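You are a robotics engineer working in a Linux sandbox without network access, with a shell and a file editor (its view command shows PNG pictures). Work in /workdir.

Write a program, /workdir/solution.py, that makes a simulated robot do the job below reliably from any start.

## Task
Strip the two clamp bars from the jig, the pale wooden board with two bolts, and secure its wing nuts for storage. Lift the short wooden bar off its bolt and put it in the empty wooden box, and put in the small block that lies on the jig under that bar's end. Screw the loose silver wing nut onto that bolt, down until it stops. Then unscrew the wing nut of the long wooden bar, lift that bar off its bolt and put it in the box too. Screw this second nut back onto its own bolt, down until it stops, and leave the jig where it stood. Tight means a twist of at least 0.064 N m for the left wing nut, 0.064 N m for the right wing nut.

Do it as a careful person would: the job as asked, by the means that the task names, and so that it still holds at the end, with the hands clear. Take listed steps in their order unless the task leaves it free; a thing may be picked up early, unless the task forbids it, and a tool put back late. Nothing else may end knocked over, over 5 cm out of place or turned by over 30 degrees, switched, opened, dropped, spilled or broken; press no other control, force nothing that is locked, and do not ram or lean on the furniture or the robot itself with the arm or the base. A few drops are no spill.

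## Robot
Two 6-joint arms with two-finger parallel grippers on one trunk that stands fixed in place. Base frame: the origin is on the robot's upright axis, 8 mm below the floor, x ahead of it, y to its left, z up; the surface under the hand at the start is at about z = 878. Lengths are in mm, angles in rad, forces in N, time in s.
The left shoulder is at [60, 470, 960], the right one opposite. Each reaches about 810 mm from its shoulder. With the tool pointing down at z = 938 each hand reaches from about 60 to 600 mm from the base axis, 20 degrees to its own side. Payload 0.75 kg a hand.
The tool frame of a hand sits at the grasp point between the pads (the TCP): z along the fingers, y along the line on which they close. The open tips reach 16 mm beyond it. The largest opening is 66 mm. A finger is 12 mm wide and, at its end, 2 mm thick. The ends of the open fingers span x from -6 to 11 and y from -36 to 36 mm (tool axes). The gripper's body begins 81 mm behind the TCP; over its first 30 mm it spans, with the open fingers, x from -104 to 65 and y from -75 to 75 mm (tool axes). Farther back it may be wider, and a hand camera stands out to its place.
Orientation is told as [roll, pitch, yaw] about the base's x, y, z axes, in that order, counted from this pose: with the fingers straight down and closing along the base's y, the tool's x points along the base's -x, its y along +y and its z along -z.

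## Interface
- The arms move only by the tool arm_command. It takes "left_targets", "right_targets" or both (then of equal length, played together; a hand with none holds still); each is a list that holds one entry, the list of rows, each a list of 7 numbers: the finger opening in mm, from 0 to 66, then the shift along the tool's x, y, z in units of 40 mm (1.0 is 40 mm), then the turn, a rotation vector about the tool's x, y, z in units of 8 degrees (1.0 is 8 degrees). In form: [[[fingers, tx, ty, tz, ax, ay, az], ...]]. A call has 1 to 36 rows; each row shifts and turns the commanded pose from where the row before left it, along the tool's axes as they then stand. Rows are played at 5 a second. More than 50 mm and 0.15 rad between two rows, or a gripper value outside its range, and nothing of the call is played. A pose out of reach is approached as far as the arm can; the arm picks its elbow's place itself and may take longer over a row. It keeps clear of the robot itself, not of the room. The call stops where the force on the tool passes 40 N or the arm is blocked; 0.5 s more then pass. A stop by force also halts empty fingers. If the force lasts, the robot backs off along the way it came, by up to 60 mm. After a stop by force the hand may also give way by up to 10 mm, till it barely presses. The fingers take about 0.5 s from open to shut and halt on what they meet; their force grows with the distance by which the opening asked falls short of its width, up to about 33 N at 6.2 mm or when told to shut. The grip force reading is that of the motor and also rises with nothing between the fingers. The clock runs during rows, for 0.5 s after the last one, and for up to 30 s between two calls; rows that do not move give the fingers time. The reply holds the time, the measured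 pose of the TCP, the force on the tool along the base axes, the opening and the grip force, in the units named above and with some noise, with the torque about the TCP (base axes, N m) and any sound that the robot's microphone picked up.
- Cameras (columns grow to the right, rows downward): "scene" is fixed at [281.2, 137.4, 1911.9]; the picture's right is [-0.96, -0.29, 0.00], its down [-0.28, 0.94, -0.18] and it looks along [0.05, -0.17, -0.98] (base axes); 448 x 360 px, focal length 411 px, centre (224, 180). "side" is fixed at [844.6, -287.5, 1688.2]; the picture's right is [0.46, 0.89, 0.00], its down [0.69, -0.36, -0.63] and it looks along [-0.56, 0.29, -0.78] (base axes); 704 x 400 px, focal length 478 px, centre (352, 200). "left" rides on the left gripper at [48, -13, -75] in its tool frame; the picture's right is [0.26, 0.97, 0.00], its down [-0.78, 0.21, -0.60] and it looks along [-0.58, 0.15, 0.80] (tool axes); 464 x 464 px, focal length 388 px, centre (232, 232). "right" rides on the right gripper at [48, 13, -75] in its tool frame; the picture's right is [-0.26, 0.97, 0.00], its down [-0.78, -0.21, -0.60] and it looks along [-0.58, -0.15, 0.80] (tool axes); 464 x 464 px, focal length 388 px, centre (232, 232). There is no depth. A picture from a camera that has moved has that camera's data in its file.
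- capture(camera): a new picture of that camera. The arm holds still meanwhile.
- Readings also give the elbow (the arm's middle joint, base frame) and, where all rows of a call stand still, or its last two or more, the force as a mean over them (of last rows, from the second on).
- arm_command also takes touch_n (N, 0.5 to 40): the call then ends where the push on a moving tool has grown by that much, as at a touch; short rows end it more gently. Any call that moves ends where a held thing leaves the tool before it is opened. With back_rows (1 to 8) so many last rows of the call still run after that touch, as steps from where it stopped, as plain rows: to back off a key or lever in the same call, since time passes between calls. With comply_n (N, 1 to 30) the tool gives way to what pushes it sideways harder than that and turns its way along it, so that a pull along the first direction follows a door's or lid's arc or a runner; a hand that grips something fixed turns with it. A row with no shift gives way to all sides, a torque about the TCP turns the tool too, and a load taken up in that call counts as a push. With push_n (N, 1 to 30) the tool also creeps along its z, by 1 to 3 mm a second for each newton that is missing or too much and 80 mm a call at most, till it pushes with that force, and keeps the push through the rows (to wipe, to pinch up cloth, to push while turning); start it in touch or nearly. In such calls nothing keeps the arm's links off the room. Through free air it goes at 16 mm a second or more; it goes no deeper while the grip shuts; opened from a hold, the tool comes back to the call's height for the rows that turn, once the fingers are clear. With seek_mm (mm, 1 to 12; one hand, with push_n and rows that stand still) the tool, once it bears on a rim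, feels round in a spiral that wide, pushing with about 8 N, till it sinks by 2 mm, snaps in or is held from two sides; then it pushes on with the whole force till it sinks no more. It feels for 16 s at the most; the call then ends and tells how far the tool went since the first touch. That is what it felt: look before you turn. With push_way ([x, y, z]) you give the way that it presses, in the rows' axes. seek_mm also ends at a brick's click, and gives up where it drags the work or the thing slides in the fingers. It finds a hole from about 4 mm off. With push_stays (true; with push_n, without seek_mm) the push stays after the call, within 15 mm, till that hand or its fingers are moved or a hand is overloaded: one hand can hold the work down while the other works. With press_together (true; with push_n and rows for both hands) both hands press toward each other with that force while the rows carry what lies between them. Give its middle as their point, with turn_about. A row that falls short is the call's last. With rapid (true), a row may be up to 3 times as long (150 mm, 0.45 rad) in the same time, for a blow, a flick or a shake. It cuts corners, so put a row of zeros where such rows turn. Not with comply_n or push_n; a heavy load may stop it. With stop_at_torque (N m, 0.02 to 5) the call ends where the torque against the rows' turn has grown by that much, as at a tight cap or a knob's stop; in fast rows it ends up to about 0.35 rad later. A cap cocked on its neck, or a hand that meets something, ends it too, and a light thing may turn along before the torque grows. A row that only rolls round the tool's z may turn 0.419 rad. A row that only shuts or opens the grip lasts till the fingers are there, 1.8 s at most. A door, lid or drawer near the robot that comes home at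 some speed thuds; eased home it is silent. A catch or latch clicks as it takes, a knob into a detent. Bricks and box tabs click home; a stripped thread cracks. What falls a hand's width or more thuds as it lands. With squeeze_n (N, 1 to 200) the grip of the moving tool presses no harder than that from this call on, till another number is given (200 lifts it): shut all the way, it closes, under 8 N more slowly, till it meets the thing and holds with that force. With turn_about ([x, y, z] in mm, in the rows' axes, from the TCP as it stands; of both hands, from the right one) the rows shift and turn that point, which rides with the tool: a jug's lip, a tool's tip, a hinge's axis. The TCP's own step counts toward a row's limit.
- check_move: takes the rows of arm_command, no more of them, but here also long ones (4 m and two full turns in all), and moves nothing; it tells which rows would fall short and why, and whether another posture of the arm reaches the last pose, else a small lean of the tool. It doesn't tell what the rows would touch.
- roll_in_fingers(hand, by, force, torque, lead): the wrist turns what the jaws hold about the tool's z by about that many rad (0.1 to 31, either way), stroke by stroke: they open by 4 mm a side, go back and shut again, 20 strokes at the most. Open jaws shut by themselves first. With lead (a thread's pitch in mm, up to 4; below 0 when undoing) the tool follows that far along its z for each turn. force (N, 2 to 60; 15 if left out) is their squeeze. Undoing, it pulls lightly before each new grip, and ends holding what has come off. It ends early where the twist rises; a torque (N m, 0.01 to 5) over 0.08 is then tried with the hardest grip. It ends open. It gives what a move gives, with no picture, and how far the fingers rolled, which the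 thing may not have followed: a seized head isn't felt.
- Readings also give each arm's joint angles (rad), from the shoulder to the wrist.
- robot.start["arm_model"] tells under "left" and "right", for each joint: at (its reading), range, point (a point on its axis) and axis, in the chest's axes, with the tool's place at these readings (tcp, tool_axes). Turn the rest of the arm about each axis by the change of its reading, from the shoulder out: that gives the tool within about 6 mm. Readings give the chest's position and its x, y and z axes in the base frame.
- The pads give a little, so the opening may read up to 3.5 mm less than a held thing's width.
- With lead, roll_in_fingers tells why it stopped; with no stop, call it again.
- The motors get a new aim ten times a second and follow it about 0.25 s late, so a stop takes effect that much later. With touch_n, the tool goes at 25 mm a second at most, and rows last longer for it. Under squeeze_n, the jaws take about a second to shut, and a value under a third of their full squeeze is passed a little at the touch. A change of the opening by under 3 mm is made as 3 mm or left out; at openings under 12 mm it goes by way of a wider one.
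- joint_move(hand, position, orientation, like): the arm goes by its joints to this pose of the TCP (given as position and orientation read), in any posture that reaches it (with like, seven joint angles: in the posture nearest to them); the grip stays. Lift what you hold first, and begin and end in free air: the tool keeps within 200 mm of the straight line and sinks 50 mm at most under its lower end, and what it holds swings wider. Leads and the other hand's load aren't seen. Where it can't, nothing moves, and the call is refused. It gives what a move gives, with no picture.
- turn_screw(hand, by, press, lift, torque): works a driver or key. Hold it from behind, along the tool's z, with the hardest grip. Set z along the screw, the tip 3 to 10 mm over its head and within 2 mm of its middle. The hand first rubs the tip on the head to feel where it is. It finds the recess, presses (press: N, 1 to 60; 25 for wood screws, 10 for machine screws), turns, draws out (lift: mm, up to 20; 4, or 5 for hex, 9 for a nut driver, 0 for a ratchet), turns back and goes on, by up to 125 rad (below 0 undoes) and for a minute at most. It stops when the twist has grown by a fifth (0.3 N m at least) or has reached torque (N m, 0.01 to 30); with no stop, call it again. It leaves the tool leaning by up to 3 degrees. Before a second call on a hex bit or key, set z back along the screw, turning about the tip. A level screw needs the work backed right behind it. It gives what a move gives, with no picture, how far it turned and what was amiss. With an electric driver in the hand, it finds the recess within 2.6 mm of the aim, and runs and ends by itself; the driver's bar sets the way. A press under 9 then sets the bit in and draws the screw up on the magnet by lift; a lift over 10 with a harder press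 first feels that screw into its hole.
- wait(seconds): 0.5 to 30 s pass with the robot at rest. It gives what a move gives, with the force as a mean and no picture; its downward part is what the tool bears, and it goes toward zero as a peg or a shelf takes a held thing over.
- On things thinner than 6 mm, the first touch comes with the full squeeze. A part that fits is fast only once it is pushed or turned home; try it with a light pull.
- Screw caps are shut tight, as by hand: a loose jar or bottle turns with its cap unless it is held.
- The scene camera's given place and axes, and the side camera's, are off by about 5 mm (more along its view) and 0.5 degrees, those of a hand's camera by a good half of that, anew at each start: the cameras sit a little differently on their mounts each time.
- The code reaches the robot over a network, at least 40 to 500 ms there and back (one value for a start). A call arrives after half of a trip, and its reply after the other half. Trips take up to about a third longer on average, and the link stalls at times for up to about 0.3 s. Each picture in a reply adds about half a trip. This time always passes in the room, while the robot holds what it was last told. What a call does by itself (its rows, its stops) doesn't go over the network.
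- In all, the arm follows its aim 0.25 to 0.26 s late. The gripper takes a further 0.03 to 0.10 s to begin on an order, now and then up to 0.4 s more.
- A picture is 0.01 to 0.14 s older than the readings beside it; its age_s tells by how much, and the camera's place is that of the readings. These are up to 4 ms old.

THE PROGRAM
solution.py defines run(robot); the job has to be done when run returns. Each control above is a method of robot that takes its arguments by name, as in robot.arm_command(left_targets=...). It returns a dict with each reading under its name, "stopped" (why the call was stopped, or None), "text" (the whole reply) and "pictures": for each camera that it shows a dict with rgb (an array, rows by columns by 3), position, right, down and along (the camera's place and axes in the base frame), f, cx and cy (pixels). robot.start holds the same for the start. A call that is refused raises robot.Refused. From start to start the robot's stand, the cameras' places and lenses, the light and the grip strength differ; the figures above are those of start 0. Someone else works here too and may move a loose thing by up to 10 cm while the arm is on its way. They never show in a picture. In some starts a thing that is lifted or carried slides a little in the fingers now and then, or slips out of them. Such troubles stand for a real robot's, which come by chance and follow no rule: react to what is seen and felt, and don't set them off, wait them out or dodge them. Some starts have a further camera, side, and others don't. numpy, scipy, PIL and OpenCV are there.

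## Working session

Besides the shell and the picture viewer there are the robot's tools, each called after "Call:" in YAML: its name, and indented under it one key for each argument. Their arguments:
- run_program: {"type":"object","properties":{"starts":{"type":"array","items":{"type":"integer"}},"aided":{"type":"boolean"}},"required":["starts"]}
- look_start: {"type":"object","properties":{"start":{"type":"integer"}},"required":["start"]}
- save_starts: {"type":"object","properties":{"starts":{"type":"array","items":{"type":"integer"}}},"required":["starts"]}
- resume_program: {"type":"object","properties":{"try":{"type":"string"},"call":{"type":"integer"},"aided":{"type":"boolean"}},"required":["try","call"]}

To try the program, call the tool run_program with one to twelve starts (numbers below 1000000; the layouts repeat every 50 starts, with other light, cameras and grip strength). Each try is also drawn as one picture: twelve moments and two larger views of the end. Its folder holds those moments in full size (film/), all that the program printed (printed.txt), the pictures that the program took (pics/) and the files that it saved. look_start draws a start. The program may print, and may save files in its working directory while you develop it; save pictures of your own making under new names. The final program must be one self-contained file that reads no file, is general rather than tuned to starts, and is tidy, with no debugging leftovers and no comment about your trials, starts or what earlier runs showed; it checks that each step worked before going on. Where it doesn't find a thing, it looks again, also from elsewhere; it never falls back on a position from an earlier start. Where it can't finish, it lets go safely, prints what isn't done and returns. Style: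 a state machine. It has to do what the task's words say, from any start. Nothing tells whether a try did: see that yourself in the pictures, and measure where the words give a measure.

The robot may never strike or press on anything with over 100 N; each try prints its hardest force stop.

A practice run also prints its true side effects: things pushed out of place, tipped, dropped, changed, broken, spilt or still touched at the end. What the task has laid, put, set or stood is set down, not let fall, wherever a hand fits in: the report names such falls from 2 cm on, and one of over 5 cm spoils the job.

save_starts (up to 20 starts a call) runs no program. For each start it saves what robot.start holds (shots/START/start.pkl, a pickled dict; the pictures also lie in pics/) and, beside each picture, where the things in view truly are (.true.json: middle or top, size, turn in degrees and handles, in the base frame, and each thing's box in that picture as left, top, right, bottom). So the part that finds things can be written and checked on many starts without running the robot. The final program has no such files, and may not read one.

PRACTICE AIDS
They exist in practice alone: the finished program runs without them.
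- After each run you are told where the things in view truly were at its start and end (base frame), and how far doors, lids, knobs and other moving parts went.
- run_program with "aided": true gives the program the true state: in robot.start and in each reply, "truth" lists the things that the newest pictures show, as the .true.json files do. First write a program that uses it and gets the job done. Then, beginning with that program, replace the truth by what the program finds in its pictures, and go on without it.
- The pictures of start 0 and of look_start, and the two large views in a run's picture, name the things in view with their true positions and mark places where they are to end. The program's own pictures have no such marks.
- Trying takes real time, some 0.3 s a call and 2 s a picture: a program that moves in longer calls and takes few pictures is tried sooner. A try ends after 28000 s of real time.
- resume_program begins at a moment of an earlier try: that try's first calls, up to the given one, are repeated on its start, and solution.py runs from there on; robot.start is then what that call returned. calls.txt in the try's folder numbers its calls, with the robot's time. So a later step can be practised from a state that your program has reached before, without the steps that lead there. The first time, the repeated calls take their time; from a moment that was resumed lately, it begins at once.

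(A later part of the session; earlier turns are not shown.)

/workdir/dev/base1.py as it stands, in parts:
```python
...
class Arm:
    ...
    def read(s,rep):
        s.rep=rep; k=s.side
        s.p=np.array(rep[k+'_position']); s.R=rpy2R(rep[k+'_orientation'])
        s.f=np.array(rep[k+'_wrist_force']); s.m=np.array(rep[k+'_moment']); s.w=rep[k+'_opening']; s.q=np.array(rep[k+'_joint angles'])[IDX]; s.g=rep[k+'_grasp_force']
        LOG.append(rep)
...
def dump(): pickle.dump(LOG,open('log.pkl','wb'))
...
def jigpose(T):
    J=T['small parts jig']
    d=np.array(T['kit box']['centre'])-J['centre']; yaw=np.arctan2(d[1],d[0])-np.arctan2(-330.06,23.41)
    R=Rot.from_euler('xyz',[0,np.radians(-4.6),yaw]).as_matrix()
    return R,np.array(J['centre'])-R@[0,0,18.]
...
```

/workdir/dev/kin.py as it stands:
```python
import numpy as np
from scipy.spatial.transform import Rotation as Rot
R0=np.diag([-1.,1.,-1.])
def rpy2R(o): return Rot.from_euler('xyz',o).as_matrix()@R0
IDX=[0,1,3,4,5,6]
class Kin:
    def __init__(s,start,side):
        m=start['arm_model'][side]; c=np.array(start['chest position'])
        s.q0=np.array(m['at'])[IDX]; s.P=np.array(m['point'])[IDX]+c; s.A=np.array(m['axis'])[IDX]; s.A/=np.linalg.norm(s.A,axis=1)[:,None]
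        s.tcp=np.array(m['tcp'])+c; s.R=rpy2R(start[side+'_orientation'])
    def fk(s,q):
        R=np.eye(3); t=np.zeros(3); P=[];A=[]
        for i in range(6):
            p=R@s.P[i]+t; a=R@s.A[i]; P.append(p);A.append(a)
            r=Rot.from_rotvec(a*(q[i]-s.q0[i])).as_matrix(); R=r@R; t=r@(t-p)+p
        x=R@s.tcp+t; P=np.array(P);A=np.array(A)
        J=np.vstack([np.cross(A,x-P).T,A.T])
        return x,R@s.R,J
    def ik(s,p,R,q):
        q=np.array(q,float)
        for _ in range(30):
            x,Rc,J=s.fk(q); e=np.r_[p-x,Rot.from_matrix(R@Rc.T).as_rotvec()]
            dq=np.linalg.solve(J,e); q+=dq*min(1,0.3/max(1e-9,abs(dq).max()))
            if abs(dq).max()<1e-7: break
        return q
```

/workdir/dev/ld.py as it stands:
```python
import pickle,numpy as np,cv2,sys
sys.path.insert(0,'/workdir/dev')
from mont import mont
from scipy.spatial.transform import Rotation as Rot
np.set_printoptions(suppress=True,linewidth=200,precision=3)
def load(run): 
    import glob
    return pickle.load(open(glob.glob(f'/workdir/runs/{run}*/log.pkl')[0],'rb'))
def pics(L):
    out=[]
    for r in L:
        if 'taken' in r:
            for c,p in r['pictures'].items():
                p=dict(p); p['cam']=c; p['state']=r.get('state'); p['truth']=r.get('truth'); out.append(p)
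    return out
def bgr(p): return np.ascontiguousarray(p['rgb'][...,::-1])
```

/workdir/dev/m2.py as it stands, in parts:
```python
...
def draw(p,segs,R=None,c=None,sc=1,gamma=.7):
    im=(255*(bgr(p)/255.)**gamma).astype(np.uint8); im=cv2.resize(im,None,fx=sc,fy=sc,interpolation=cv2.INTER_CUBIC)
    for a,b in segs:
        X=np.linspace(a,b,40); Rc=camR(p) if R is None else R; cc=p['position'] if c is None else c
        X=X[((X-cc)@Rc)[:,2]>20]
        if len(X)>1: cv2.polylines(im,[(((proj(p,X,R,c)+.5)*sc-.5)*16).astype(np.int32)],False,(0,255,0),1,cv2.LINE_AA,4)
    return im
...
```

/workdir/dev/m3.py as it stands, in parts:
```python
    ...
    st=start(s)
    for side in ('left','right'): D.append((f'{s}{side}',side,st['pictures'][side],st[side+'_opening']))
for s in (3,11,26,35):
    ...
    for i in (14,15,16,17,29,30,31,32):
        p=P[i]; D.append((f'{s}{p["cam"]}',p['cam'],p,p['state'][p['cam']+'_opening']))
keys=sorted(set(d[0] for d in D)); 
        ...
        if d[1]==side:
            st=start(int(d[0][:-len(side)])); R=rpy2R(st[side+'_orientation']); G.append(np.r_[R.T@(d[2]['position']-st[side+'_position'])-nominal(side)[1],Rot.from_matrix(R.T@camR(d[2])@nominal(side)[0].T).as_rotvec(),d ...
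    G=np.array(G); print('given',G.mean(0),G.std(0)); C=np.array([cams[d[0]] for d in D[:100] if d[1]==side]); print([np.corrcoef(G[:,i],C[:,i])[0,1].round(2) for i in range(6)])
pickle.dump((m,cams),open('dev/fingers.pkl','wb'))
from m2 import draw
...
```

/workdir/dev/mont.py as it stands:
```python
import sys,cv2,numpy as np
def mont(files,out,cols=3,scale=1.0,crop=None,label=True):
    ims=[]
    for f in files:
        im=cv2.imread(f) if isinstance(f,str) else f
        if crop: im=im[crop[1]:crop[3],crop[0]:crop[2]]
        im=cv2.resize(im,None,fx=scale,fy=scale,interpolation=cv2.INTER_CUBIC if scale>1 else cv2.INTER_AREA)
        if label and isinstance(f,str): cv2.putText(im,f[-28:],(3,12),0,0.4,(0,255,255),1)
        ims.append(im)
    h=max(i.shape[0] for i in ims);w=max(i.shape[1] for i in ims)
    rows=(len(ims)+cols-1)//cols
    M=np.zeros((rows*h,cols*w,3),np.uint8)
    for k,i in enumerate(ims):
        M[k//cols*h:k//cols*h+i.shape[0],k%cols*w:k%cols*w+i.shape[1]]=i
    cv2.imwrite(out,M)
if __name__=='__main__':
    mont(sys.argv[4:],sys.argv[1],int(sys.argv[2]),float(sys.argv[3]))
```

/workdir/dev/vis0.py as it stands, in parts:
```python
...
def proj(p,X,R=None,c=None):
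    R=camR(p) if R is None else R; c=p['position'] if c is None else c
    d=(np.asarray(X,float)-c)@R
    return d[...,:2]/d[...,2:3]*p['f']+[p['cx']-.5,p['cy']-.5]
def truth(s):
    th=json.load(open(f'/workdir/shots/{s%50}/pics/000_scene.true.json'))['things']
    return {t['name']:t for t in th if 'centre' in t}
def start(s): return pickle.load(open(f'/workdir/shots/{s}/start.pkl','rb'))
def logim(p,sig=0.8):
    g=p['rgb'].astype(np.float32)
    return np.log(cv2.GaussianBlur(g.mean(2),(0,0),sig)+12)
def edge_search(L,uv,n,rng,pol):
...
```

View /tmp/a.png

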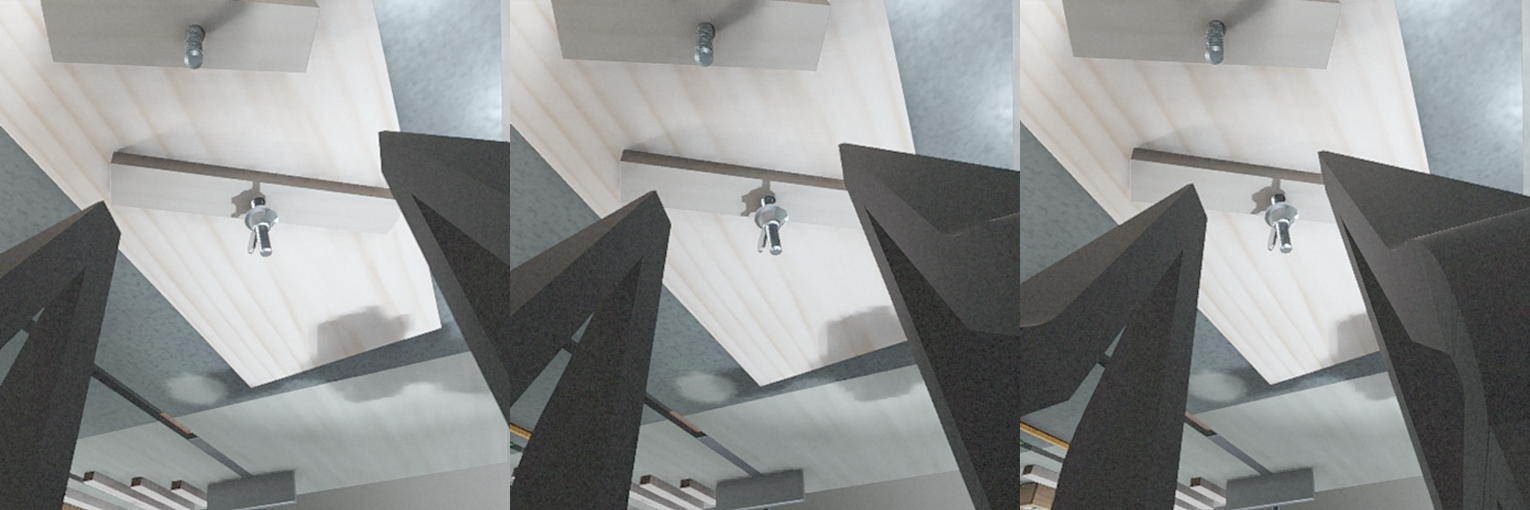

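```bash
cd /workdir; cat > dev/data.py <<'E'
import sys; sys.path.insert(0,'/workdir/dev')
from ld import *
def run8(s): return pickle.load(open(f'/workdir/runs/008_start{s}/log.pkl','rb'))
E
cat > dev/m4.py <<'E'
import sys; sys.path.insert(0,'dev')
from data import *; from vis0 import *; from kin import *
def nominal(side):
    s=1 if side=='right' else -1
    M=np.array([[-.2565*s,.9665,0],[-.7757,-.205*s,-.5968],[-.577,-.1535*s,.802]]).T
    U,_,V=np.linalg.svd(M); return U@V,np.array([48,13.*s,-75])
D=[]
for s in range(50):
    st=start(s)
    for side in ('left','right'): D.append((f'{s}{side}',side,st['pictures'][side],st[side+'_opening']))
for s in (3,11,26,35):
    P=pics(run8(s))
    for i in (14,15,16,17,29,30,31,32):
        p=P[i]; D.append((f'{s}{p["cam"]}',p['cam'],p,p['state'][p['cam']+'_opening']))
keys=sorted(set(d[0] for d in D))
# per finger: tip (x0,y0),(x1,y1) at z=16; far edge slope; outer edge offset, slope
def lines(m,w):
    out=[]
    for s,mm in zip((-1,1),(m[:11],m[:11] if SYM else m[11:22])):
        x0,y0,x1,y1,sx,sy,ox,oy,dx,dy,k=mm; h=w/2+k*(66-w)
        A=np.array([x0,s*(h+y0),16]);B=np.array([x1,s*(h+y0),16]); C=np.array([x1+ox,s*(h+oy),16])
        d=np.array([sx,s*sy,-1]); e=np.array([dx,s*dy,-1])
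        out+=[(A+(B-A)*.15,A+(B-A)*.85,8,s),(A+d*1.5,A+d*45,20,s),(C+e*1.5,C+e*22,20,s)]
    return out
SYM=int(sys.argv[1])
def samples(m,w):
    X=[];T=[];I=[]
    for a,b,n,s in lines(m,w):
        X.append(np.linspace(a,b,n)); T.append(np.tile((b-a)/np.linalg.norm(b-a),(n,1))); I.append(np.tile([0,s*(w/2+4),5.],(n,1)))
    return np.vstack(X),np.vstack(T),np.vstack(I)
m=np.tile([-4.5,1,6,0,-.17,0.02,0,2,.25,.285,0],2); m0=m.copy(); ms=np.tile([3,3,3,1,.2,.2,.5,3,.2,.2,.05],2)
cams={k:np.zeros(6) for k in keys}
def campose(side,c):
    R,t=nominal(side); return Rot.from_rotvec(c[3:]).as_matrix()@R,t+c[:3]
Ls=[logim(d[2]) for d in D]; Gs=[cv2.GaussianBlur(d[2]['rgb'].astype(np.float32).mean(2),(0,0),.8)/40 for d in D]
def match(d,L,m,c,rng):
    R,t=campose(d[1],c); X,T,I=samples(m,d[3]); p=d[2]
    uv=proj(p,X,R,t); tt=proj(p,X+T*.1,R,t)-uv; n=np.c_[-tt[:,1],tt[:,0]]; n/=np.linalg.norm(n,axis=1)[:,None]
    sg=np.sign(((uv-proj(p,I,R,t))*n).sum(1))
    for o in (0,48): sg[o+8:o+28]=np.sign(n[o+8:o+28,0])*(1 if o==0 else -1); sg[o:o+8]=np.sign(n[o:o+8,0])*(1 if o==0 else -1)
    n*=sg[:,None]
    off,g=edge_search(L,uv,n,rng,np.ones(len(uv))); w=np.clip(g/.15-.2,0,1)*((uv>4)&(uv<459)).all(1)
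    return uv+n*off[:,None],n,w
def res(d,mt,S,c):
    R,t=campose(d[1],c); return mt[2]*((proj(d[2],S,R,t)-mt[0])*mt[1]).sum(1)
nm=len(m)
for it,rng in enumerate((20,16,12,8,6,5,3,3,2,2,2)):
    M=[match(d,(Gs if rng<4 else Ls)[i],m,cams[d[0]],rng) for i,d in enumerate(D)]
    for gn in range(2):
        N=nm+6*len(keys); H=np.zeros((N,N)); g=np.zeros(N); rs=[]
        for d,mt in zip(D,M):
            c=cams[d[0]]; S=samples(m,d[3])[0]; r=res(d,mt,S,c); rs.append(r)
            J=np.array([(res(d,mt,samples(m+e,d[3])[0],c)-r)/1e-4 for e in np.eye(nm)*1e-4]+[(res(d,mt,S,c+e)-r)/1e-5 for e in np.eye(6)*1e-5]).T
            w=1/(1+(r/max(.4,rng/5))**2)/.6**2*(1 if d[3]>60 else 3); k=keys.index(d[0]); ix=np.r_[:nm,nm+6*k:nm+6*k+6]
            H[np.ix_(ix,ix)]+=J.T@(J*w[:,None]); g[ix]+=J.T@(w*r)
        x=np.r_[m-m0,np.concatenate([cams[k] for k in keys])]; P=1/np.r_[ms,np.tile([1.5,1.5,1.5,.005,.005,.005],len(keys))]**2
        dx=-np.linalg.solve(H+np.diag(P),g+P*x); m=m+dx[:nm]
        for i,k in enumerate(keys): cams[k]=cams[k]+dx[nm+6*i:nm+6*i+6]
    rs=np.array(rs)
print(m.reshape(2,-1),np.median(abs(rs[rs!=0])))
for side in('left','right'):
    C=np.array([cams[k] for k in keys if side in k]); print(side,C.mean(0),C.std(0))
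for w in (66,44,30,18):
    for side in ('left','right'):
        r=np.array([r for r,d in zip(rs,D) if abs(d[3]-w)<3 and d[1]==side]); r[r==0]=np.nan
        print(w,side,np.array([np.nanmedian(r[:,a+o:b+o]) for o in(0,48) for a,b in((0,8),(8,18),(18,28),(28,38),(38,48))]).round(1),np.isnan(r).mean().round(2))
pickle.dump((m,cams),open('dev/fingers.pkl','wb'))
from m2 import draw
mont([draw(d[2],[(a,b) for a,b,_,_ in lines(m,d[3])],*campose(d[1],cams[d[0]]),gamma=.5)[80:] for d in D[108:116]],'/tmp/a.png',4,.9)
E
time python dev/m4.py 1 2>&1 | grep -v Warn
```

```text
[[-1.66   0.077  8.023  0.    -0.364  0.101  0.056  2.347  0.204  0.429 -0.002]
 [-4.5    1.     6.     0.    -0.17   0.02   0.     2.     0.25   0.285  0.   ]] 0.10827089247206692
left [-0.403 -0.368  0.457 -0.001 -0.    -0.003] [2.52  1.856 3.174 0.003 0.003 0.003]
right [0.379 0.384 0.031 0.001 0.    0.003] [2.354 1.756 2.549 0.004 0.003 0.002]
66 left [ 0.1 -0.  -0.1 -0.  -0.   0.   0.1  0.   0.1 -0. ] 0.04
66 right [-0.  -0.   0.   0.   0.   0.  -0.  -0.  -0.1 -0. ] 0.04
44 left [ 0.2 -0.1  0.1 -0.2 -0.1  0.1  0.1  0.2 -0.1  0. ] 0.01
44 right [-0.1  0.2 -0.1 -0.  -0.2  0.   0.   0.  -0.1 -0. ] 0.01
30 left [-0.2 -0.3 -0.2  0.   0.  -0.3 -0.3 -0.2  0.1  0.1] 0.02
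30 right [-0.2  0.1 -0.1  0.1  0.1 -0.1 -0.1 -0.1  0.1  0.1] 0.01
18 left [ 0.1  0.3  0.2 -0.1 -0.1 -0.1 -0.1  0.2  0.1  0.1] 0.05
18 right [0.1 0.4 0.4 0.1 0.1 0.3 0.2 0.3 0.2 0. ] 0.01
real	0m20.105s
user	0m18.860s
sys	0m0.713s
```

```bash
cd /workdir; python dev/m4.py 0 2>&1 | grep -v Warn | head -4; python dev/m4.py 1 >/dev/null 2>&1; cat > /tmp/v.py <<'E'
import sys; sys.path.insert(0,'dev')
from data import *
P=pics(load('005'))
g=lambda p:(255*(bgr(p)/255.)**.7).astype(np.uint8)
mont([g(P[i])[20:330,110:380] for i in range(0,29,3)],'/tmp/a.png',5,1.2)
E
python /tmp/v.py
```

```text
[[-1.689  0.141  7.971  0.    -0.362  0.1    0.055  2.439  0.205  0.425 -0.001]
 [-1.747  0.032  7.965  0.    -0.366  0.102  0.055  2.266  0.203  0.433 -0.003]] 0.10544553010236249
left [-0.415 -0.369  0.464 -0.001  0.    -0.002] [2.459 1.838 3.212 0.003 0.003 0.003]
right [ 0.367  0.371  0.009  0.001 -0.     0.003] [2.354 1.759 2.551 0.004 0.003 0.002]
```

View /tmp/a.png

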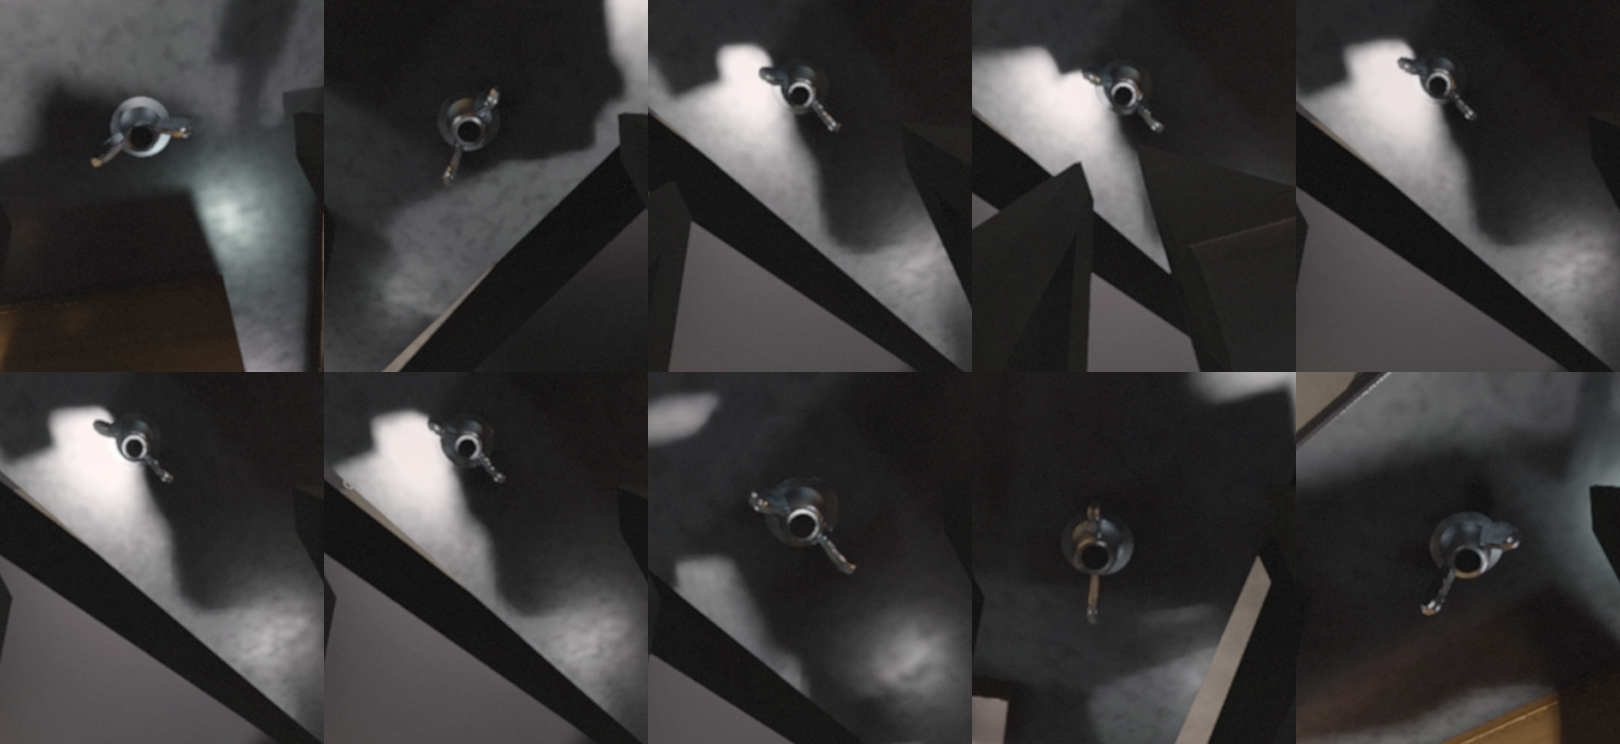

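```bash
cd /workdir; mkdir -p src; cat > src/a_geom.py <<'E'
import cv2
import numpy as np
from scipy.ndimage import map_coordinates
from scipy.spatial import ConvexHull
from scipy.spatial.transform import Rotation

# ---------------------------------------------------------------- geometry
# Lengths are in mm and angles in rad. A pose is a 4 x 4 matrix.

UP = np.array([0.0, 0.0, 1.0])


def unit(vector):
    return vector / np.maximum(np.linalg.norm(vector, axis=-1, keepdims=True), 1e-12)


def wrap(angle, period=2 * np.pi):
    return (angle + period / 2) % period - period / 2


def turn(vector):
    return Rotation.from_rotvec(vector).as_matrix()


def turn_vector(rotation):
    return Rotation.from_matrix(rotation).as_rotvec()


def pose(place=(0, 0, 0), rotation=None):
    matrix = np.eye(4)
    matrix[:3, 3] = place
    if rotation is not None:
        matrix[:3, :3] = rotation
    return matrix


def flat_pose(x, y, z, yaw=0.0):
    return pose((x, y, z), turn(UP * yaw))


def inverse(matrix):
    return pose(-matrix[:3, :3].T @ matrix[:3, 3], matrix[:3, :3].T)


def apply(matrix, points):
    return np.asarray(points, float) @ np.swapaxes(matrix[..., :3, :3], -1, -2) + (
        matrix[:3, 3] if matrix.ndim == 2 else matrix[:, None, :3, 3])


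def heading(matrix):
    return np.arctan2(matrix[1, 0], matrix[0, 0])


def nudged(matrix, steps):
    """The pose after a step (shift, turn about its origin) in base axes; steps may be a stack."""
    steps = np.asarray(steps, float)
    result = np.tile(matrix, steps.shape[:-1] + (1, 1))
    result[..., :3, :3] = turn(steps[..., 3:]) @ matrix[:3, :3]
    result[..., :3, 3] += steps[..., :3]
    return result


def step_between(start, end):
    return np.r_[end[:3, 3] - start[:3, 3], turn_vector(end[:3, :3] @ start[:3, :3].T)]

E
cat > src/b_shape.py <<'E'

# ---------------------------------------------------------------- shapes

class Solid:
    """A convex part of a thing, with the edges by which a camera can know it.

    brightness is +1 where the part is brighter than what lies around it, -1 where darker and
    0 where either may be. With rim only the edges of its top count; with mute none do.
    """

    def __init__(self, corners, brightness=0, rim=False, mute=False):
        self.corners = np.asarray(corners, float)
        self.brightness = brightness
        hull = ConvexHull(self.corners)
        self.planes = np.unique(hull.equations.round(6), axis=0)
        ends, normals = [], []
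        for face, neighbours in enumerate(hull.neighbors):
            for corner, other in enumerate(neighbours):
                pair = hull.equations[[face, other], :3]
                wanted = not mute and (not rim or pair[:, 2].max() > 0.9)
                if wanted and other > face and pair[0] @ pair[1] < 0.9995:
                    ends.append(np.delete(hull.simplices[face], corner))
                    normals.append(pair[np.argsort(pair[:, 2])])
        self.ends = np.array(ends, int).reshape(-1, 2)
        self.normals = np.array(normals).reshape(-1, 2, 3)
        self.sharp = (self.normals[:, 0] * self.normals[:, 1]).sum(1) < 0.6

    def edges_seen(self, eye):
        facing = (self.normals * (eye - self.corners[self.ends[:, 0]])[:, None]).sum(2) > 0
        return np.flatnonzero((facing[:, 0] != facing[:, 1]) | (facing.all(1) & self.sharp))

    def hides(self, points, eye):
        near = points @ self.planes[:, :3].T + self.planes[:, 3] + 0.05
        rate = (eye - points) @ self.planes[:, :3].T
        crossing = -near / np.where(abs(rate) < 1e-9, 1e-9, rate)
        enter = np.where(rate < 0, crossing, 0).max(1).clip(0)
        leave = np.where(rate >= 0, crossing, 1).min(1).clip(max=1)
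        return enter < leave


def cuboid(centre, size):
    signs = np.array([[x, y, z] for x in (-1, 1) for y in (-1, 1) for z in (-1, 1)])
    return np.asarray(centre, float) + signs * np.asarray(size) / 2


def lathed(profile, centre=(0, 0, 0), sides=20):
    angles = np.arange(sides) * 2 * np.pi / sides
    return np.array([[radius * np.cos(a), radius * np.sin(a), z]
                     for radius, z in profile for a in angles]) + centre


class Outline:
    """Points along the edges of a thing that can be seen from one place, in the thing's frame."""

    def __init__(self, solids, eye, spacing, others=()):
        rows = []
        for number, solid in enumerate(solids):
            for edge in solid.edges_seen(eye):
                first, last = solid.ends[edge]
                start, end = solid.corners[first], solid.corners[last]
                span = np.linalg.norm(np.cross(end - start, unit(eye - start)))
                count = max(1, round(span / spacing))
                for share in (np.arange(count) + 0.5) / count:
                    rows.append([*(start + share * (end - start)), *unit(end - start),
                                 *solid.normals[edge, 0], solid.brightness, min(1, span / spacing),
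                                 number, first, last, share])
        rows = np.array(rows).reshape(-1, 15)
        for solid in solids:
            rows = rows[~solid.hides(rows[:, :3], eye)]
        for relation, other in others:
            for solid in other:
                rows = rows[~solid.hides(apply(relation, rows[:, :3]), apply(relation, eye))]
        self.rows = rows
        self.points, self.tangents, outward = rows[:, :3], rows[:, 3:6], rows[:, 6:9]
        self.tangents *= np.sign((np.cross(self.tangents, outward) * (self.points - eye)).sum(1))[:, None]
        self.brightness, self.weights = rows[:, 9], rows[:, 10]

E
cat > src/c_see.py <<'E'

# ---------------------------------------------------------------- pictures

class Picture:
    """One picture, the camera's pose in the base frame, and the edges that it shows."""

    BINS = 16

    def __init__(self, shot, camera=None):
        self.rgb = shot["rgb"].astype(np.float32)
        self.focus = shot["f"]
        self.centre = np.array([shot["cx"], shot["cy"]]) - 0.5
        self.size = np.array(self.rgb.shape[1::-1])
        if camera is None:
            axes = np.array([shot["right"], shot["down"], shot["along"]]).T
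            camera = pose(shot["position"], Rotation.from_matrix(axes).as_matrix())
        self.camera = camera
        self.covered = np.zeros(self.rgb.shape[:2], np.uint8)
        self.smooth = cv2.GaussianBlur(self.rgb, (0, 0), 0.8)
        self.grey = self.smooth.mean(2)
        self.level = cv2.GaussianBlur(self.grey, (0, 0), 2.5) + 20
        self.maps = {}

    def project(self, points):
        local = apply(inverse(self.camera), points)
        return local[..., :2] / np.maximum(local[..., 2:], 1.0) * self.focus + self.centre

    def cover(self, corners):
        """Marks the part of the picture that a convex body hides."""
        hull = cv2.convexHull(self.project(corners).clip(-4000, 4000).astype(np.int32))
        cv2.fillConvexPoly(self.covered, hull, 1)
        self.maps = {}

    def shows(self, pixels):
        inside = ((pixels >= 3) & (pixels <= self.size - 4)).all(-1)
        cells = np.clip(pixels + 0.5, 0, self.size - 1).astype(int)
        return inside & (self.covered[cells[..., 1], cells[..., 0]] == 0)

    def edge_maps(self, contrast, spread):
        """How much like an edge each pixel is, for each direction, signed and then unsigned."""
        if (contrast, 0) not in self.maps:
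            dx, dy = (cv2.Scharr(self.grey, cv2.CV_32F, *d) / 32 / self.level for d in ((1, 0), (0, 1)))
            power = dx ** 2 + dy ** 2 + 1e-12
            strength = power / (power + contrast ** 2) * (self.covered == 0)
            signed = []
            for angle in np.arange(self.BINS) * 2 * np.pi / self.BINS:
                match = np.maximum(-(dx * np.cos(angle) + dy * np.sin(angle)), 0) ** 2 / power
                signed.append(cv2.GaussianBlur((strength * match ** 4).astype(np.float32), (0, 0), 0.7))
            half = self.BINS // 2
            self.maps[contrast, 0] = np.array(signed + [signed[k] + signed[k + half] for k in range(half)])
        if (contrast, spread) not in self.maps:
            disc = cv2.getStructuringElement(cv2.MORPH_ELLIPSE, (2 * spread + 1,) * 2)
            self.maps[contrast, spread] = np.array([cv2.GaussianBlur(cv2.dilate(layer, disc), (0, 0), spread / 2)
                                                    for layer in self.maps[contrast, 0]])
        return self.maps[contrast, spread]

    def trace(self, outline, poses):
        """Where the outline falls in the picture, and the outward normals there."""
        pixels = self.project(apply(poses, outline.points))
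        along = unit(self.project(apply(poses, outline.points + 0.1 * outline.tangents)) - pixels)
        return pixels, np.stack([-along[..., 1], along[..., 0]], -1)

    def score(self, outline, poses, contrast, spread):
        """How well the outline lies on edges of the picture, for each of the poses."""
        maps = self.edge_maps(contrast, spread)
        pixels, normals = self.trace(outline, poses)
        bins = np.rint(np.arctan2(normals[..., 1], normals[..., 0]) * self.BINS / (2 * np.pi)).astype(int)
        half = self.BINS // 2
        bins = np.where(outline.brightness == 0, self.BINS + bins % half,
                        (bins + half * (outline.brightness < 0)) % self.BINS)
        cells = np.clip(pixels + 0.5, 0, self.size - 1).astype(int)
        values = np.where(self.shows(pixels), maps[bins, cells[..., 1], cells[..., 0]] - 0.12, 0)
        return values @ outline.weights / outline.weights.sum()

    def nearest_edges(self, pixels, normals, brightness, reach):
        """How far along each normal an edge lies, and its contrast."""
        steps = np.arange(-reach - 1, reach + 1.01, 0.5)
        along = np.stack([-normals[:, 1], normals[:, 0]], 1)
        grid = (pixels[:, None, None] + normals[:, None, None] * steps[None, :, None, None]
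                + along[:, None, None] * np.array([-1.0, 0.0, 1.0])[None, None, :, None])
        profile = map_coordinates(self.grey, [grid[..., 1], grid[..., 0]], order=1, mode="nearest").mean(2)
        slope = profile[:, :-2] - profile[:, 2:]
        slope = np.where(brightness[:, None] == 0, abs(slope), slope * brightness[:, None])
        before, middle, after = slope[:, :-2], slope[:, 1:-1], slope[:, 2:]
        peaks = np.where((middle >= before) & (middle > after), middle, 0).clip(0)
        best = (np.sqrt(peaks) * np.exp(-0.5 * (steps[2:-2] / reach) ** 2 * 2)).argmax(1)
        row = np.arange(len(best)), best
        bend = np.minimum(before[row] - 2 * middle[row] + after[row], -1e-6)
        offsets = steps[2:-2][best] + np.clip((before[row] - after[row]) / (2 * bend), -1, 1) / 2
        level = map_coordinates(self.level, [pixels[:, 1], pixels[:, 0]], order=1, mode="nearest")
        return offsets, peaks[row] / level * self.shows(pixels)


class Fit:
    """Lays a shape on the edges of a picture, starting from a guess of its pose.

    doubt holds the ways in which the guess may be off, one step of usual size per column.
    others lists (pose, solids) of things that may stand in front.
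    """

    def __init__(self, picture, solids, guess, doubt, contrast, others=(), spacing=4.0):
        self.picture, self.solids, self.guess, self.doubt = picture, solids, guess, doubt
        self.contrast, self.others, self.spacing = contrast, others, spacing
        self.state = np.zeros(doubt.shape[1])
        self.pose = guess
        self.support = self.seen = self.merit = 0.0

    def poses(self, states):
        return nudged(self.guess, states @ self.doubt.T)

    def outline(self, spacing):
        eye = apply(inverse(self.pose), self.picture.camera[:3, 3])
        return Outline(self.solids, eye, spacing * np.linalg.norm(eye) / self.picture.focus,
                       [(inverse(place) @ self.pose, solids) for place, solids in self.others])

    def slopes(self, outline):
        pixels, normals = self.picture.trace(outline, self.pose)
        moved = self.picture.project(apply(self.poses(self.state + 1e-3 * np.eye(len(self.state))), outline.points))
        return pixels, normals, (((moved - pixels) * normals).sum(2) / 1e-3).T

    def search(self, spreads=(8, 5, 3, 2, 1), samples=1200):
        """Tries many poses, from coarse to fine, and keeps the best."""
        outline = self.outline(2 * self.spacing)
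        if len(outline.points) < 6:
            return self
        random = np.random.default_rng(0)
        pixels, _, slopes = self.slopes(outline)
        slopes = slopes[self.picture.shows(pixels)]
        size = len(self.state)
        states = random.normal(size=(2 * samples, size)) * 1.2
        for spread in spreads:
            merits = self.picture.score(outline, self.poses(states), self.contrast, spread)
            merits -= 0.004 * (states ** 2).sum(1)
            order = np.argsort(-merits)
            best = states[order[:samples // 30]]
            grip = slopes.T @ slopes / max(len(slopes), 1) / (0.6 * spread) ** 2 + 4 * np.eye(size)
            jitter = random.normal(size=(samples, size)) @ np.linalg.cholesky(np.linalg.inv(grip)).T
            states = np.vstack([best, best[random.integers(len(best), size=samples)] + jitter])
        self.state = best[0]
        self.pose = self.poses(self.state)
        return self

    def polish(self, reaches=(3, 2, 1.5), noise=1.0):
        """Brings the pose to a fraction of a pixel, and judges how well the picture bears it out."""
        for reach in reaches:
            outline = self.outline(self.spacing)
            if len(outline.points) < 6:
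                return self
            pixels, normals, slopes = self.slopes(outline)
            offsets, contrasts = self.picture.nearest_edges(pixels, normals, outline.brightness, reach)
            trust = outline.weights * contrasts ** 2 / (contrasts ** 2 + self.contrast ** 2)
            change = np.zeros(len(self.state))
            for _ in range(4):
                misses = offsets - slopes @ change
                weights = trust / (1 + (3 * misses / reach) ** 2) / noise ** 2
                stiffness = slopes.T @ (slopes * weights[:, None]) + np.eye(len(change))
                change = np.linalg.solve(stiffness, slopes.T @ (weights * offsets) - self.state)
            self.state = self.state + change
            self.pose = self.poses(self.state)
        shown = outline.weights * self.picture.shows(pixels)
        self.seen = shown.sum() / outline.weights.sum()
        self.support = (trust * (abs(misses) < 1.0)).sum() / max(shown.sum(), 1.0)
        self.merit = self.picture.score(outline, self.pose[None], self.contrast, 1)[0]
        self.spread = self.doubt @ np.linalg.inv(stiffness) @ self.doubt.T
        self.matches = outline, pixels + normals * offsets[:, None], normals, trust
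        return self

E
cat > dev/eng.py <<'E'
import glob
for _f in ('a_geom','b_shape','c_see'): exec(open(f'/workdir/src/{_f}.py').read())
import sys,pickle,time; sys.path.insert(0,'/workdir/dev')
from data import *
from vis0 import truth,start
from kin import rpy2R,Kin,IDX
def nominal(side):
    s=1 if side=='right' else -1
    M=np.array([[-.2565*s,.9665,0],[-.7757,-.205*s,-.5968],[-.577,-.1535*s,.802]]).T
    U,_,V=np.linalg.svd(M); return pose([48,13.*s,-75],U@V)
_m,_cams=pickle.load(open('/workdir/dev/fingers.pkl','rb'))
def mount(s,side):
    c=_cams[f'{s}{side}']; return nudged(nominal(side),c)
def toolpose(st,side): return pose(st[side+'_position'],rpy2R(st[side+'_orientation']))
def fingers(w):
    out=[]
    for s in(-1,1):
        out.append(np.array([[x,s*(w/2+y),z] for x,y,z in [(-2.7,-1,17),(9,-1,17),(9,3.4,17),(-28,5.5,-55),(24,5.5,-55),(24,34,-55),(-28,34,-55)]]))
        out.append(np.array([[x,s*(w/2+y),z] for x,y,z in [(14,10,-8),(28,4,-40),(30,40,-30),(0,40,-30)]]))
    return out
def handpic(p,s):
    side=p['cam']; T=toolpose(p['state'],side); P=Picture(p,T@mount(s,side)); P.tool=T; P.side=side; P.q=np.array(p['state'][side+'_joint angles'])[IDX]; P.s=s
    for f in fingers(p['state'][side+'_opening']): P.cover(apply(T,f))
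    return P
def jigtruth(T):
    J=T['small parts jig']; d=np.array(T['kit box']['centre'])-J['centre']; yaw=np.arctan2(d[1],d[0])-np.arctan2(-330.06,23.41)
    R=Rot.from_euler('xyz',[0,np.radians(-4.6),yaw]).as_matrix()
    return pose(np.array(J['centre'])-R@[0,0,18.],R)
def armdoubt(P,obj,shift=6,ang=.04):
    piv=apply(P.tool,[0,0,-60]); D=np.zeros((6,6)); D[:3,:3]=np.eye(3)*shift
    for i,e in enumerate(np.eye(3)*ang): D[:3,3+i]=np.cross(e,obj[:3,3]-piv); D[3:,3+i]=e
    return D
def show(P,items,sc=1,gamma=.7,crop=None,text=None):
    im=(255*(P.rgb[...,::-1]/255.)**gamma).astype(np.uint8).copy(); 
    e=cv2.morphologyEx(P.covered,cv2.MORPH_GRADIENT,np.ones((2,2),np.uint8))>0; im[e]=(255,80,0)
    im=cv2.resize(im,None,fx=sc,fy=sc,interpolation=cv2.INTER_CUBIC)
    for it in items:
        T,solids=it[:2]; eye=apply(inverse(T),P.camera[:3,3]); o=Outline(solids,eye,4/sc*np.linalg.norm(eye)/P.focus)
        for u in P.project(apply(T,o.points)):
            if abs(u).max()<2000: cv2.circle(im,tuple((((u+.5)*sc-.5)*16).astype(int)),12,it[2] if len(it)>2 else (0,255,0),-1,cv2.LINE_AA,4)
    if crop is not None:
        c,r=crop; u=(P.project(c)*sc).astype(int); r=int(r*sc); im=cv2.copyMakeBorder(im,r,r,r,r,0); u=np.clip(u,0,P.size*sc-1); im=im[u[1]:u[1]+2*r,u[0]:u[0]+2*r].copy()
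    if text: cv2.putText(im,text,(3,12),0,.45,(0,255,255),1)
    return im
E
cat > dev/m5.py <<'E'
from eng import *
board=[Solid(cuboid([0,0,-3],[185,356,6]),1,rim=True)]
J0=jigtruth(truth(18)); T=truth(18)
def rel(n,tilt):
    t=T[n]; return inverse(J0)@pose(t['centre'],Rot.from_euler('xyz',[0,0,np.radians(t['yaw'])]).as_matrix())
LB=flat_pose(-8.9,-32.6,6,np.radians(-36)); SB=pose([-16.4,-134.3,18.3],Rot.from_euler('xyz',[0,-7.5,-31],degrees=True).as_matrix())
jig=board+[Solid(apply(LB,cuboid([0,0,0],[172,27,12]))),Solid(apply(SB,cuboid([0,0,0],[105,27,12]))),Solid(lathed([(3.17,0),(3.17,53)],(-4.5,-34.5,0))),Solid(lathed([(3.17,0),(3.17,53)],(-12,-134,0)))]
if __name__=='__main__':
    ims=[]
    for s in (3,11):
        PP=pics(run8(s)); J=jigtruth(truth(s))
        for i in (0,2,4,12,19,22):
            P=handpic(PP[i],s); t=time.time(); F=Fit(P,jig,J,armdoubt(P,J),.06).search().polish()
            print(s,i,F.state,round(F.support,2),round(F.seen,2),round(F.merit,2),round(time.time()-t,2))
            ims.append(show(P,[(F.pose,jig)]))
    mont(ims,'/tmp/a.png',4,.9)
E
cd dev; python m5.py
```

```text
3 0 [ 0.328 -0.33   0.062  0.827 -0.777  1.231] 0.6 0.62 0.26 0.97
3 2 [ 0.107 -0.126 -0.019  0.718 -0.798  1.072] 0.6 0.58 0.22 0.93
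3 4 [ 0.129 -0.373  0.125  0.903 -0.753  0.658] 0.6 0.51 0.22 1.11
3 12 [ 0.016  0.157 -0.056  0.305 -0.853  0.895] 0.51 0.3 0.09 1.03
3 19 [0.27  0.545 0.519 1.239 0.548 0.261] 0.71 0.39 0.18 0.75
3 22 [-0.988  0.88   0.636  1.26   0.025 -0.058] 0.7 0.82 0.41 0.85
11 0 [-0.161  1.243  0.423 -1.484  2.388 -0.241] 0.79 0.4 0.25 0.81
11 2 [ 0.207  1.974  0.622 -1.849  2.387 -0.178] 0.62 0.59 0.24 1.04
11 4 [ 0.271  1.478  0.661 -1.845  2.557  0.697] 0.59 0.53 0.2 1.33
11 12 [ 0.643  2.051  0.788 -1.792  2.72   0.076] 0.63 0.25 0.11 1.09
11 19 [ 1.339  0.603  0.291 -1.634 -0.503  0.844] 0.75 0.41 0.21 0.82
11 22 [ 0.59   0.286  0.114 -1.435 -0.849  1.28 ] 0.71 0.77 0.42 1.07
```

View /tmp/a.png

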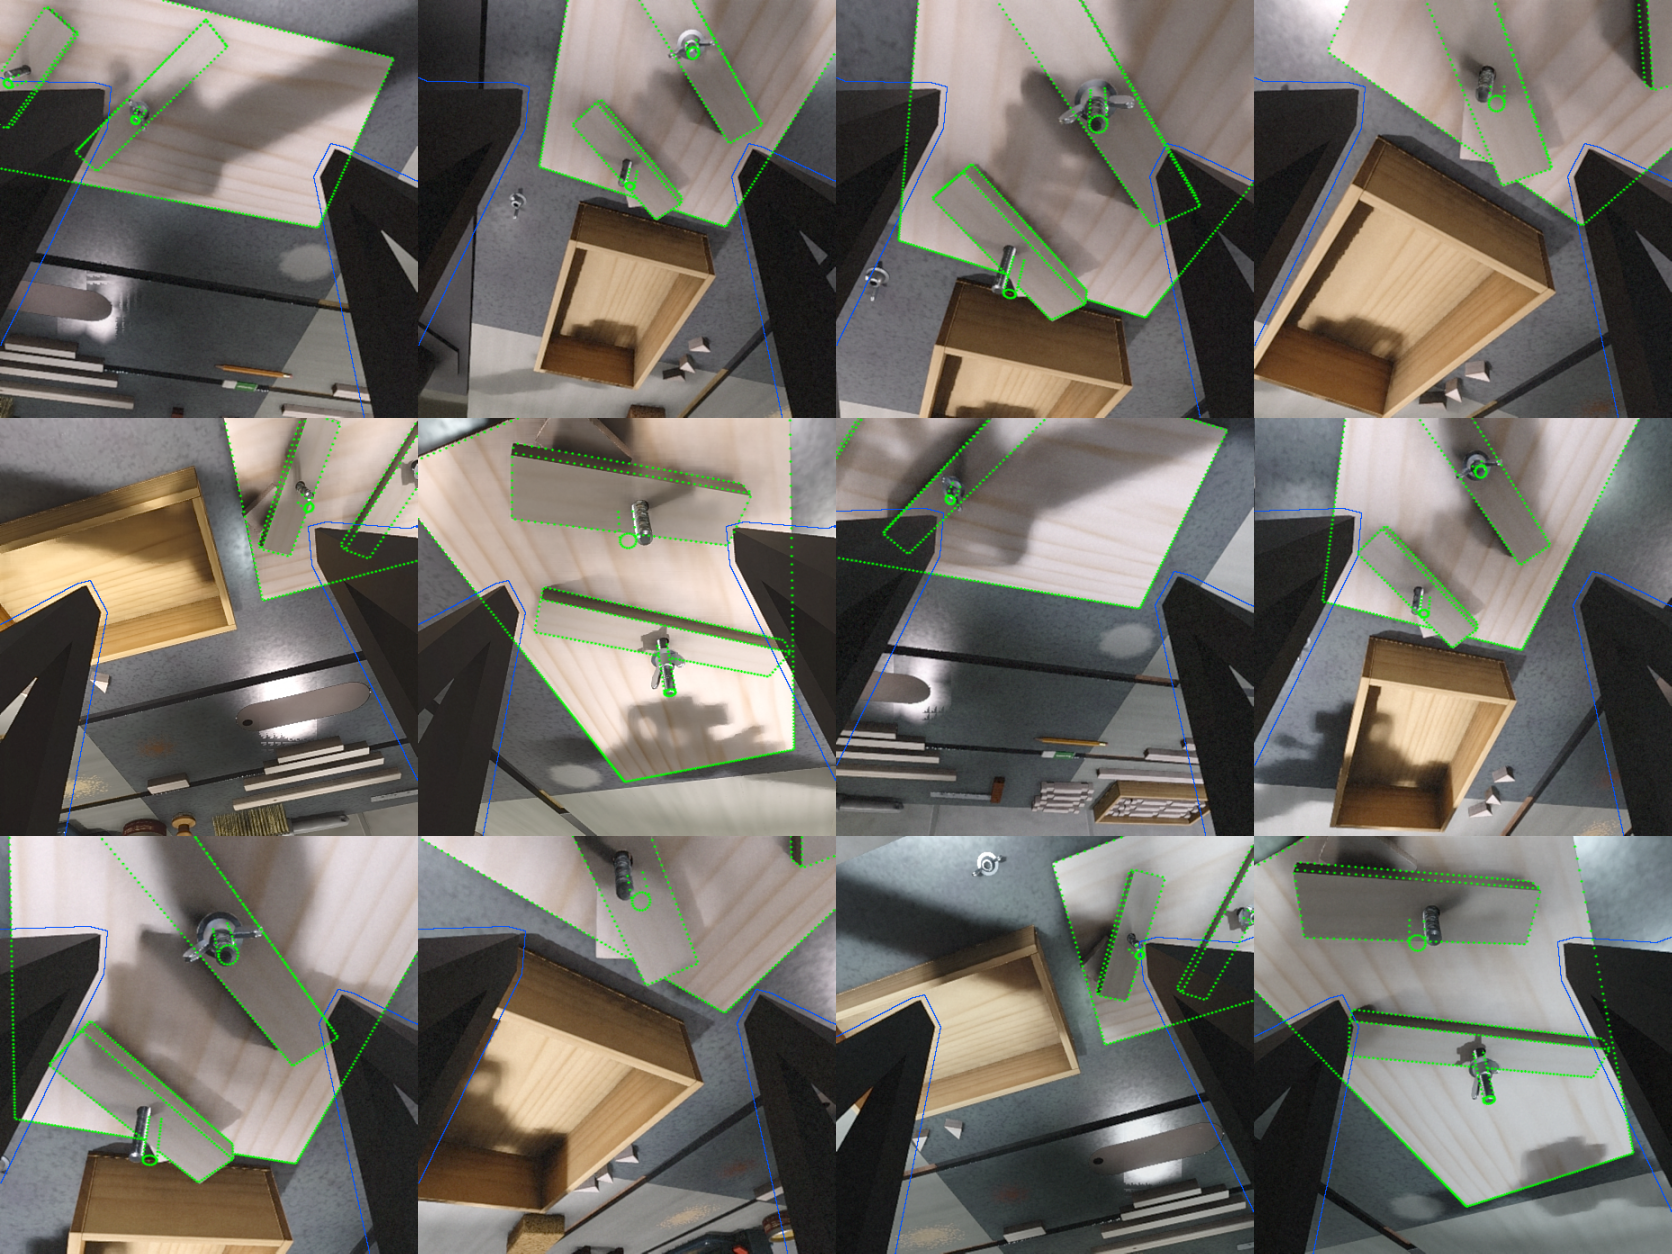

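```bash
cd /workdir/dev; cat > ba.py <<'E'
from eng import *
def bundle(views,build,m,sig,reaches,contrast=.06,noise=.7,spacing=4):
    "views: list of Fit; build(m)-> list of (corners,kw)"
    m=np.array(m,float); m0=m.copy(); sig=np.array(sig,float); nm=len(m)
    for reach in reaches:
        parts=build(m); solids=[Solid(c,**kw) for c,kw in parts]
        V=np.vstack([c for c,_ in parts]); base=np.cumsum([0]+[len(c) for c,_ in parts])
        dV=np.array([(np.vstack([c for c,_ in build(m+1e-4*e)])-V)/1e-4 for e in np.eye(nm)])
        items=[]
        for F in views:
            F.solids=solids; o=F.outline(spacing); pix,n,sl=F.slopes(o); off,con=F.picture.nearest_edges(pix,n,o.brightness,reach)
            tr=o.weights*con**2/(con**2+contrast**2); k=o.rows[:,11].astype(int); a=base[k]+o.rows[:,12].astype(int); b=base[k]+o.rows[:,13].astype(int); sh=o.rows[:,14:15]
            dX=dV[:,a]*(1-sh)+dV[:,b]*sh
            Jm=(((F.picture.project(apply(F.pose,o.points+1e-3*dX))-pix)*n).sum(2)/1e-3).T
            items.append([F,sl,Jm,off,tr,np.zeros(sl.shape[1]),k])
        dm=np.zeros(nm)
        for it in range(4):
            H=np.diag(1/sig**2); g=-(m-m0)/sig**2; back=[]
            for F,sl,Jm,off,tr,dz,k in items:
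                r=off-sl@dz-Jm@dm; w=tr/(1+(3*r/reach)**2)/noise**2
                A=np.linalg.inv(sl.T@(sl*w[:,None])+np.eye(len(dz))); B=sl.T@(Jm*w[:,None]); gz=sl.T@(w*off)-F.state
                H+=Jm.T@(Jm*w[:,None])-B.T@A@B; g+=Jm.T@(w*off)-B.T@A@gz; back.append((A,B,gz))
            dm=np.linalg.solve(H,g)
            for x,(A,B,gz) in zip(items,back): x[5]=A@(gz-B@dm)
        m=m+dm; R=[]
        for F,sl,Jm,off,tr,dz,k in items:
            F.state=F.state+dz; F.pose=F.poses(F.state); r=off-sl@dz-Jm@dm; R.append(abs(r[tr>.4])); F.rms=np.median(R[-1]) if len(R[-1]) else 9
        print(reach,np.median(np.concatenate(R)).round(3),flush=True)
    solids=[Solid(c,**kw) for c,kw in build(m)]
    for F in views: F.solids=solids
    return m,solids
def eul(v): return pose(v[:3],Rot.from_euler('xyz',v[3:6],degrees=True).as_matrix())
E
cat > m6.py <<'E'
from ba import *
from m5 import jig
m=[185,356, -8.9,-32.6,6,0,0,-36,172,27,12, -16.4,-134.3,18.3,0,-7.5,-31,105,27,12, -4.5,-34.5,-17,-134,3.17,53, 23.4,-330,-16,0,4.6,0,240,140,60,8]
sig=[1,.01, 3,3,2,2,2,2,1,1,1, 3,3,3,3,3,3,1,1,1, 3,3,3,3,.5,3, 5,5,5,2,2,2,1,1,1,2]
def build(m):
    B=eul(m[26:32]); l,w,h,t=m[32:36]
    bolt=lambda x,y:(lathed([(m[24],0),(m[24],m[25]-.7),(m[24]-.7,m[25])],(x,y,0)),{})
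    return [(cuboid([0,0,-3],[m[0],m[1],6]),dict(brightness=1,rim=True)),(apply(eul(m[2:8]),cuboid([0,0,0],m[8:11])),{}),(apply(eul(m[11:17]),cuboid([0,0,0],m[17:20])),{}),bolt(*m[20:22]),bolt(*m[22:24])]+\
      [(apply(B,cuboid([s*(w-t)/2,0,h/2],[t,l,h])),dict(rim=True)) for s in(-1,1)]+[(apply(B,cuboid([0,s*(l-t)/2,h/2],[w,t,h])),dict(rim=True)) for s in(-1,1)]
if __name__=='__main__':
    V=[]; S=[Solid(c,**kw) for c,kw in build(np.array(m))]
    for s in (3,11,26,35):
        PP=pics(run8(s)); J=jigtruth(truth(s))
        for i in list(range(15))+list(range(19,30))+[34,39]:
            P=handpic(PP[i],s); F=Fit(P,S[:5],J,armdoubt(P,J,8,.06),.06).search().polish(); P.maps={}; P.i=i; P.rgb=P.rgb.astype(np.uint8); P.smooth=None
            if F.support>.45: V.append(F)
            else: print('bad',s,i,F.support)
    m,S=bundle(V,build,m,sig,(8,6,5,4,3,3,2,2,1.5,1.5))
    for a,b in((0,2),(2,11),(11,20),(20,26),(26,36)): print(m[a:b].round(2))
    print(np.array([F.rms for F in V]).round(2))
    pickle.dump((m,[dict(s=F.picture.s,i=F.picture.i,side=F.picture.side,q=F.picture.q,tool=F.picture.tool,cam=F.picture.camera,jig=F.pose,rms=F.rms) for F in V]),open('jigfit.pkl','wb'))
    mont([show(F.picture,[(F.pose,S)]) for F in V[2::14]],'/tmp/a.png',4,.9)
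E
time python m6.py
```

```text
8 0.323
6 0.23
5 0.183
4 0.158
3 0.142
3 0.136
2 0.127
2 0.127
1.5 0.12
1.5 0.121
[185.16 356.  ]
[ -8.48 -32.28   6.43  -0.04   0.01 -36.19 170.69  27.1   11.42]
[ -15.93 -133.81   19.28   -4.25   -7.12  -30.94  104.74   26.88   11.89]
[  -4.58  -34.75  -17.97 -132.76    3.19   54.71]
[  23.55 -329.2   -18.72    0.05    4.61   -0.04  238.92  147.03   59.89    7.04]
[0.11 0.1  0.11 0.11 0.12 0.07 0.1  0.15 0.05 0.13 0.05 0.1  0.13 0.14 0.05 0.41 0.1  0.08 0.11 0.13 0.21 0.14 0.13 0.18 0.11 0.1  0.14 0.21 0.08 0.07 0.1  0.1  0.17 0.1  0.08 0.26 0.06 0.06 0.05
 0.11 0.12 0.18 0.07 0.09 0.08 0.07 0.1  0.1  0.1  0.11 0.11 0.17 0.09 0.09 0.1  0.11 0.07 0.08 0.11 0.1  0.12 0.1  0.11 0.21 0.07 0.07 0.1  0.14 0.15 0.13 0.03 0.39 0.15 0.16 0.14 0.17 0.12 0.12
 0.17 0.17 0.09 0.15 0.19 0.15 0.14 0.15 0.28 0.19 0.25 0.24 0.17 0.17 0.1  0.09 0.07 0.11 0.14 0.17 0.05 0.19 0.13 0.11 0.1  0.15 0.17 0.09 0.13 0.35 0.09 0.1  0.14 0.15]
real	2m23.691s
user	2m52.994s
sys	0m5.294s
```

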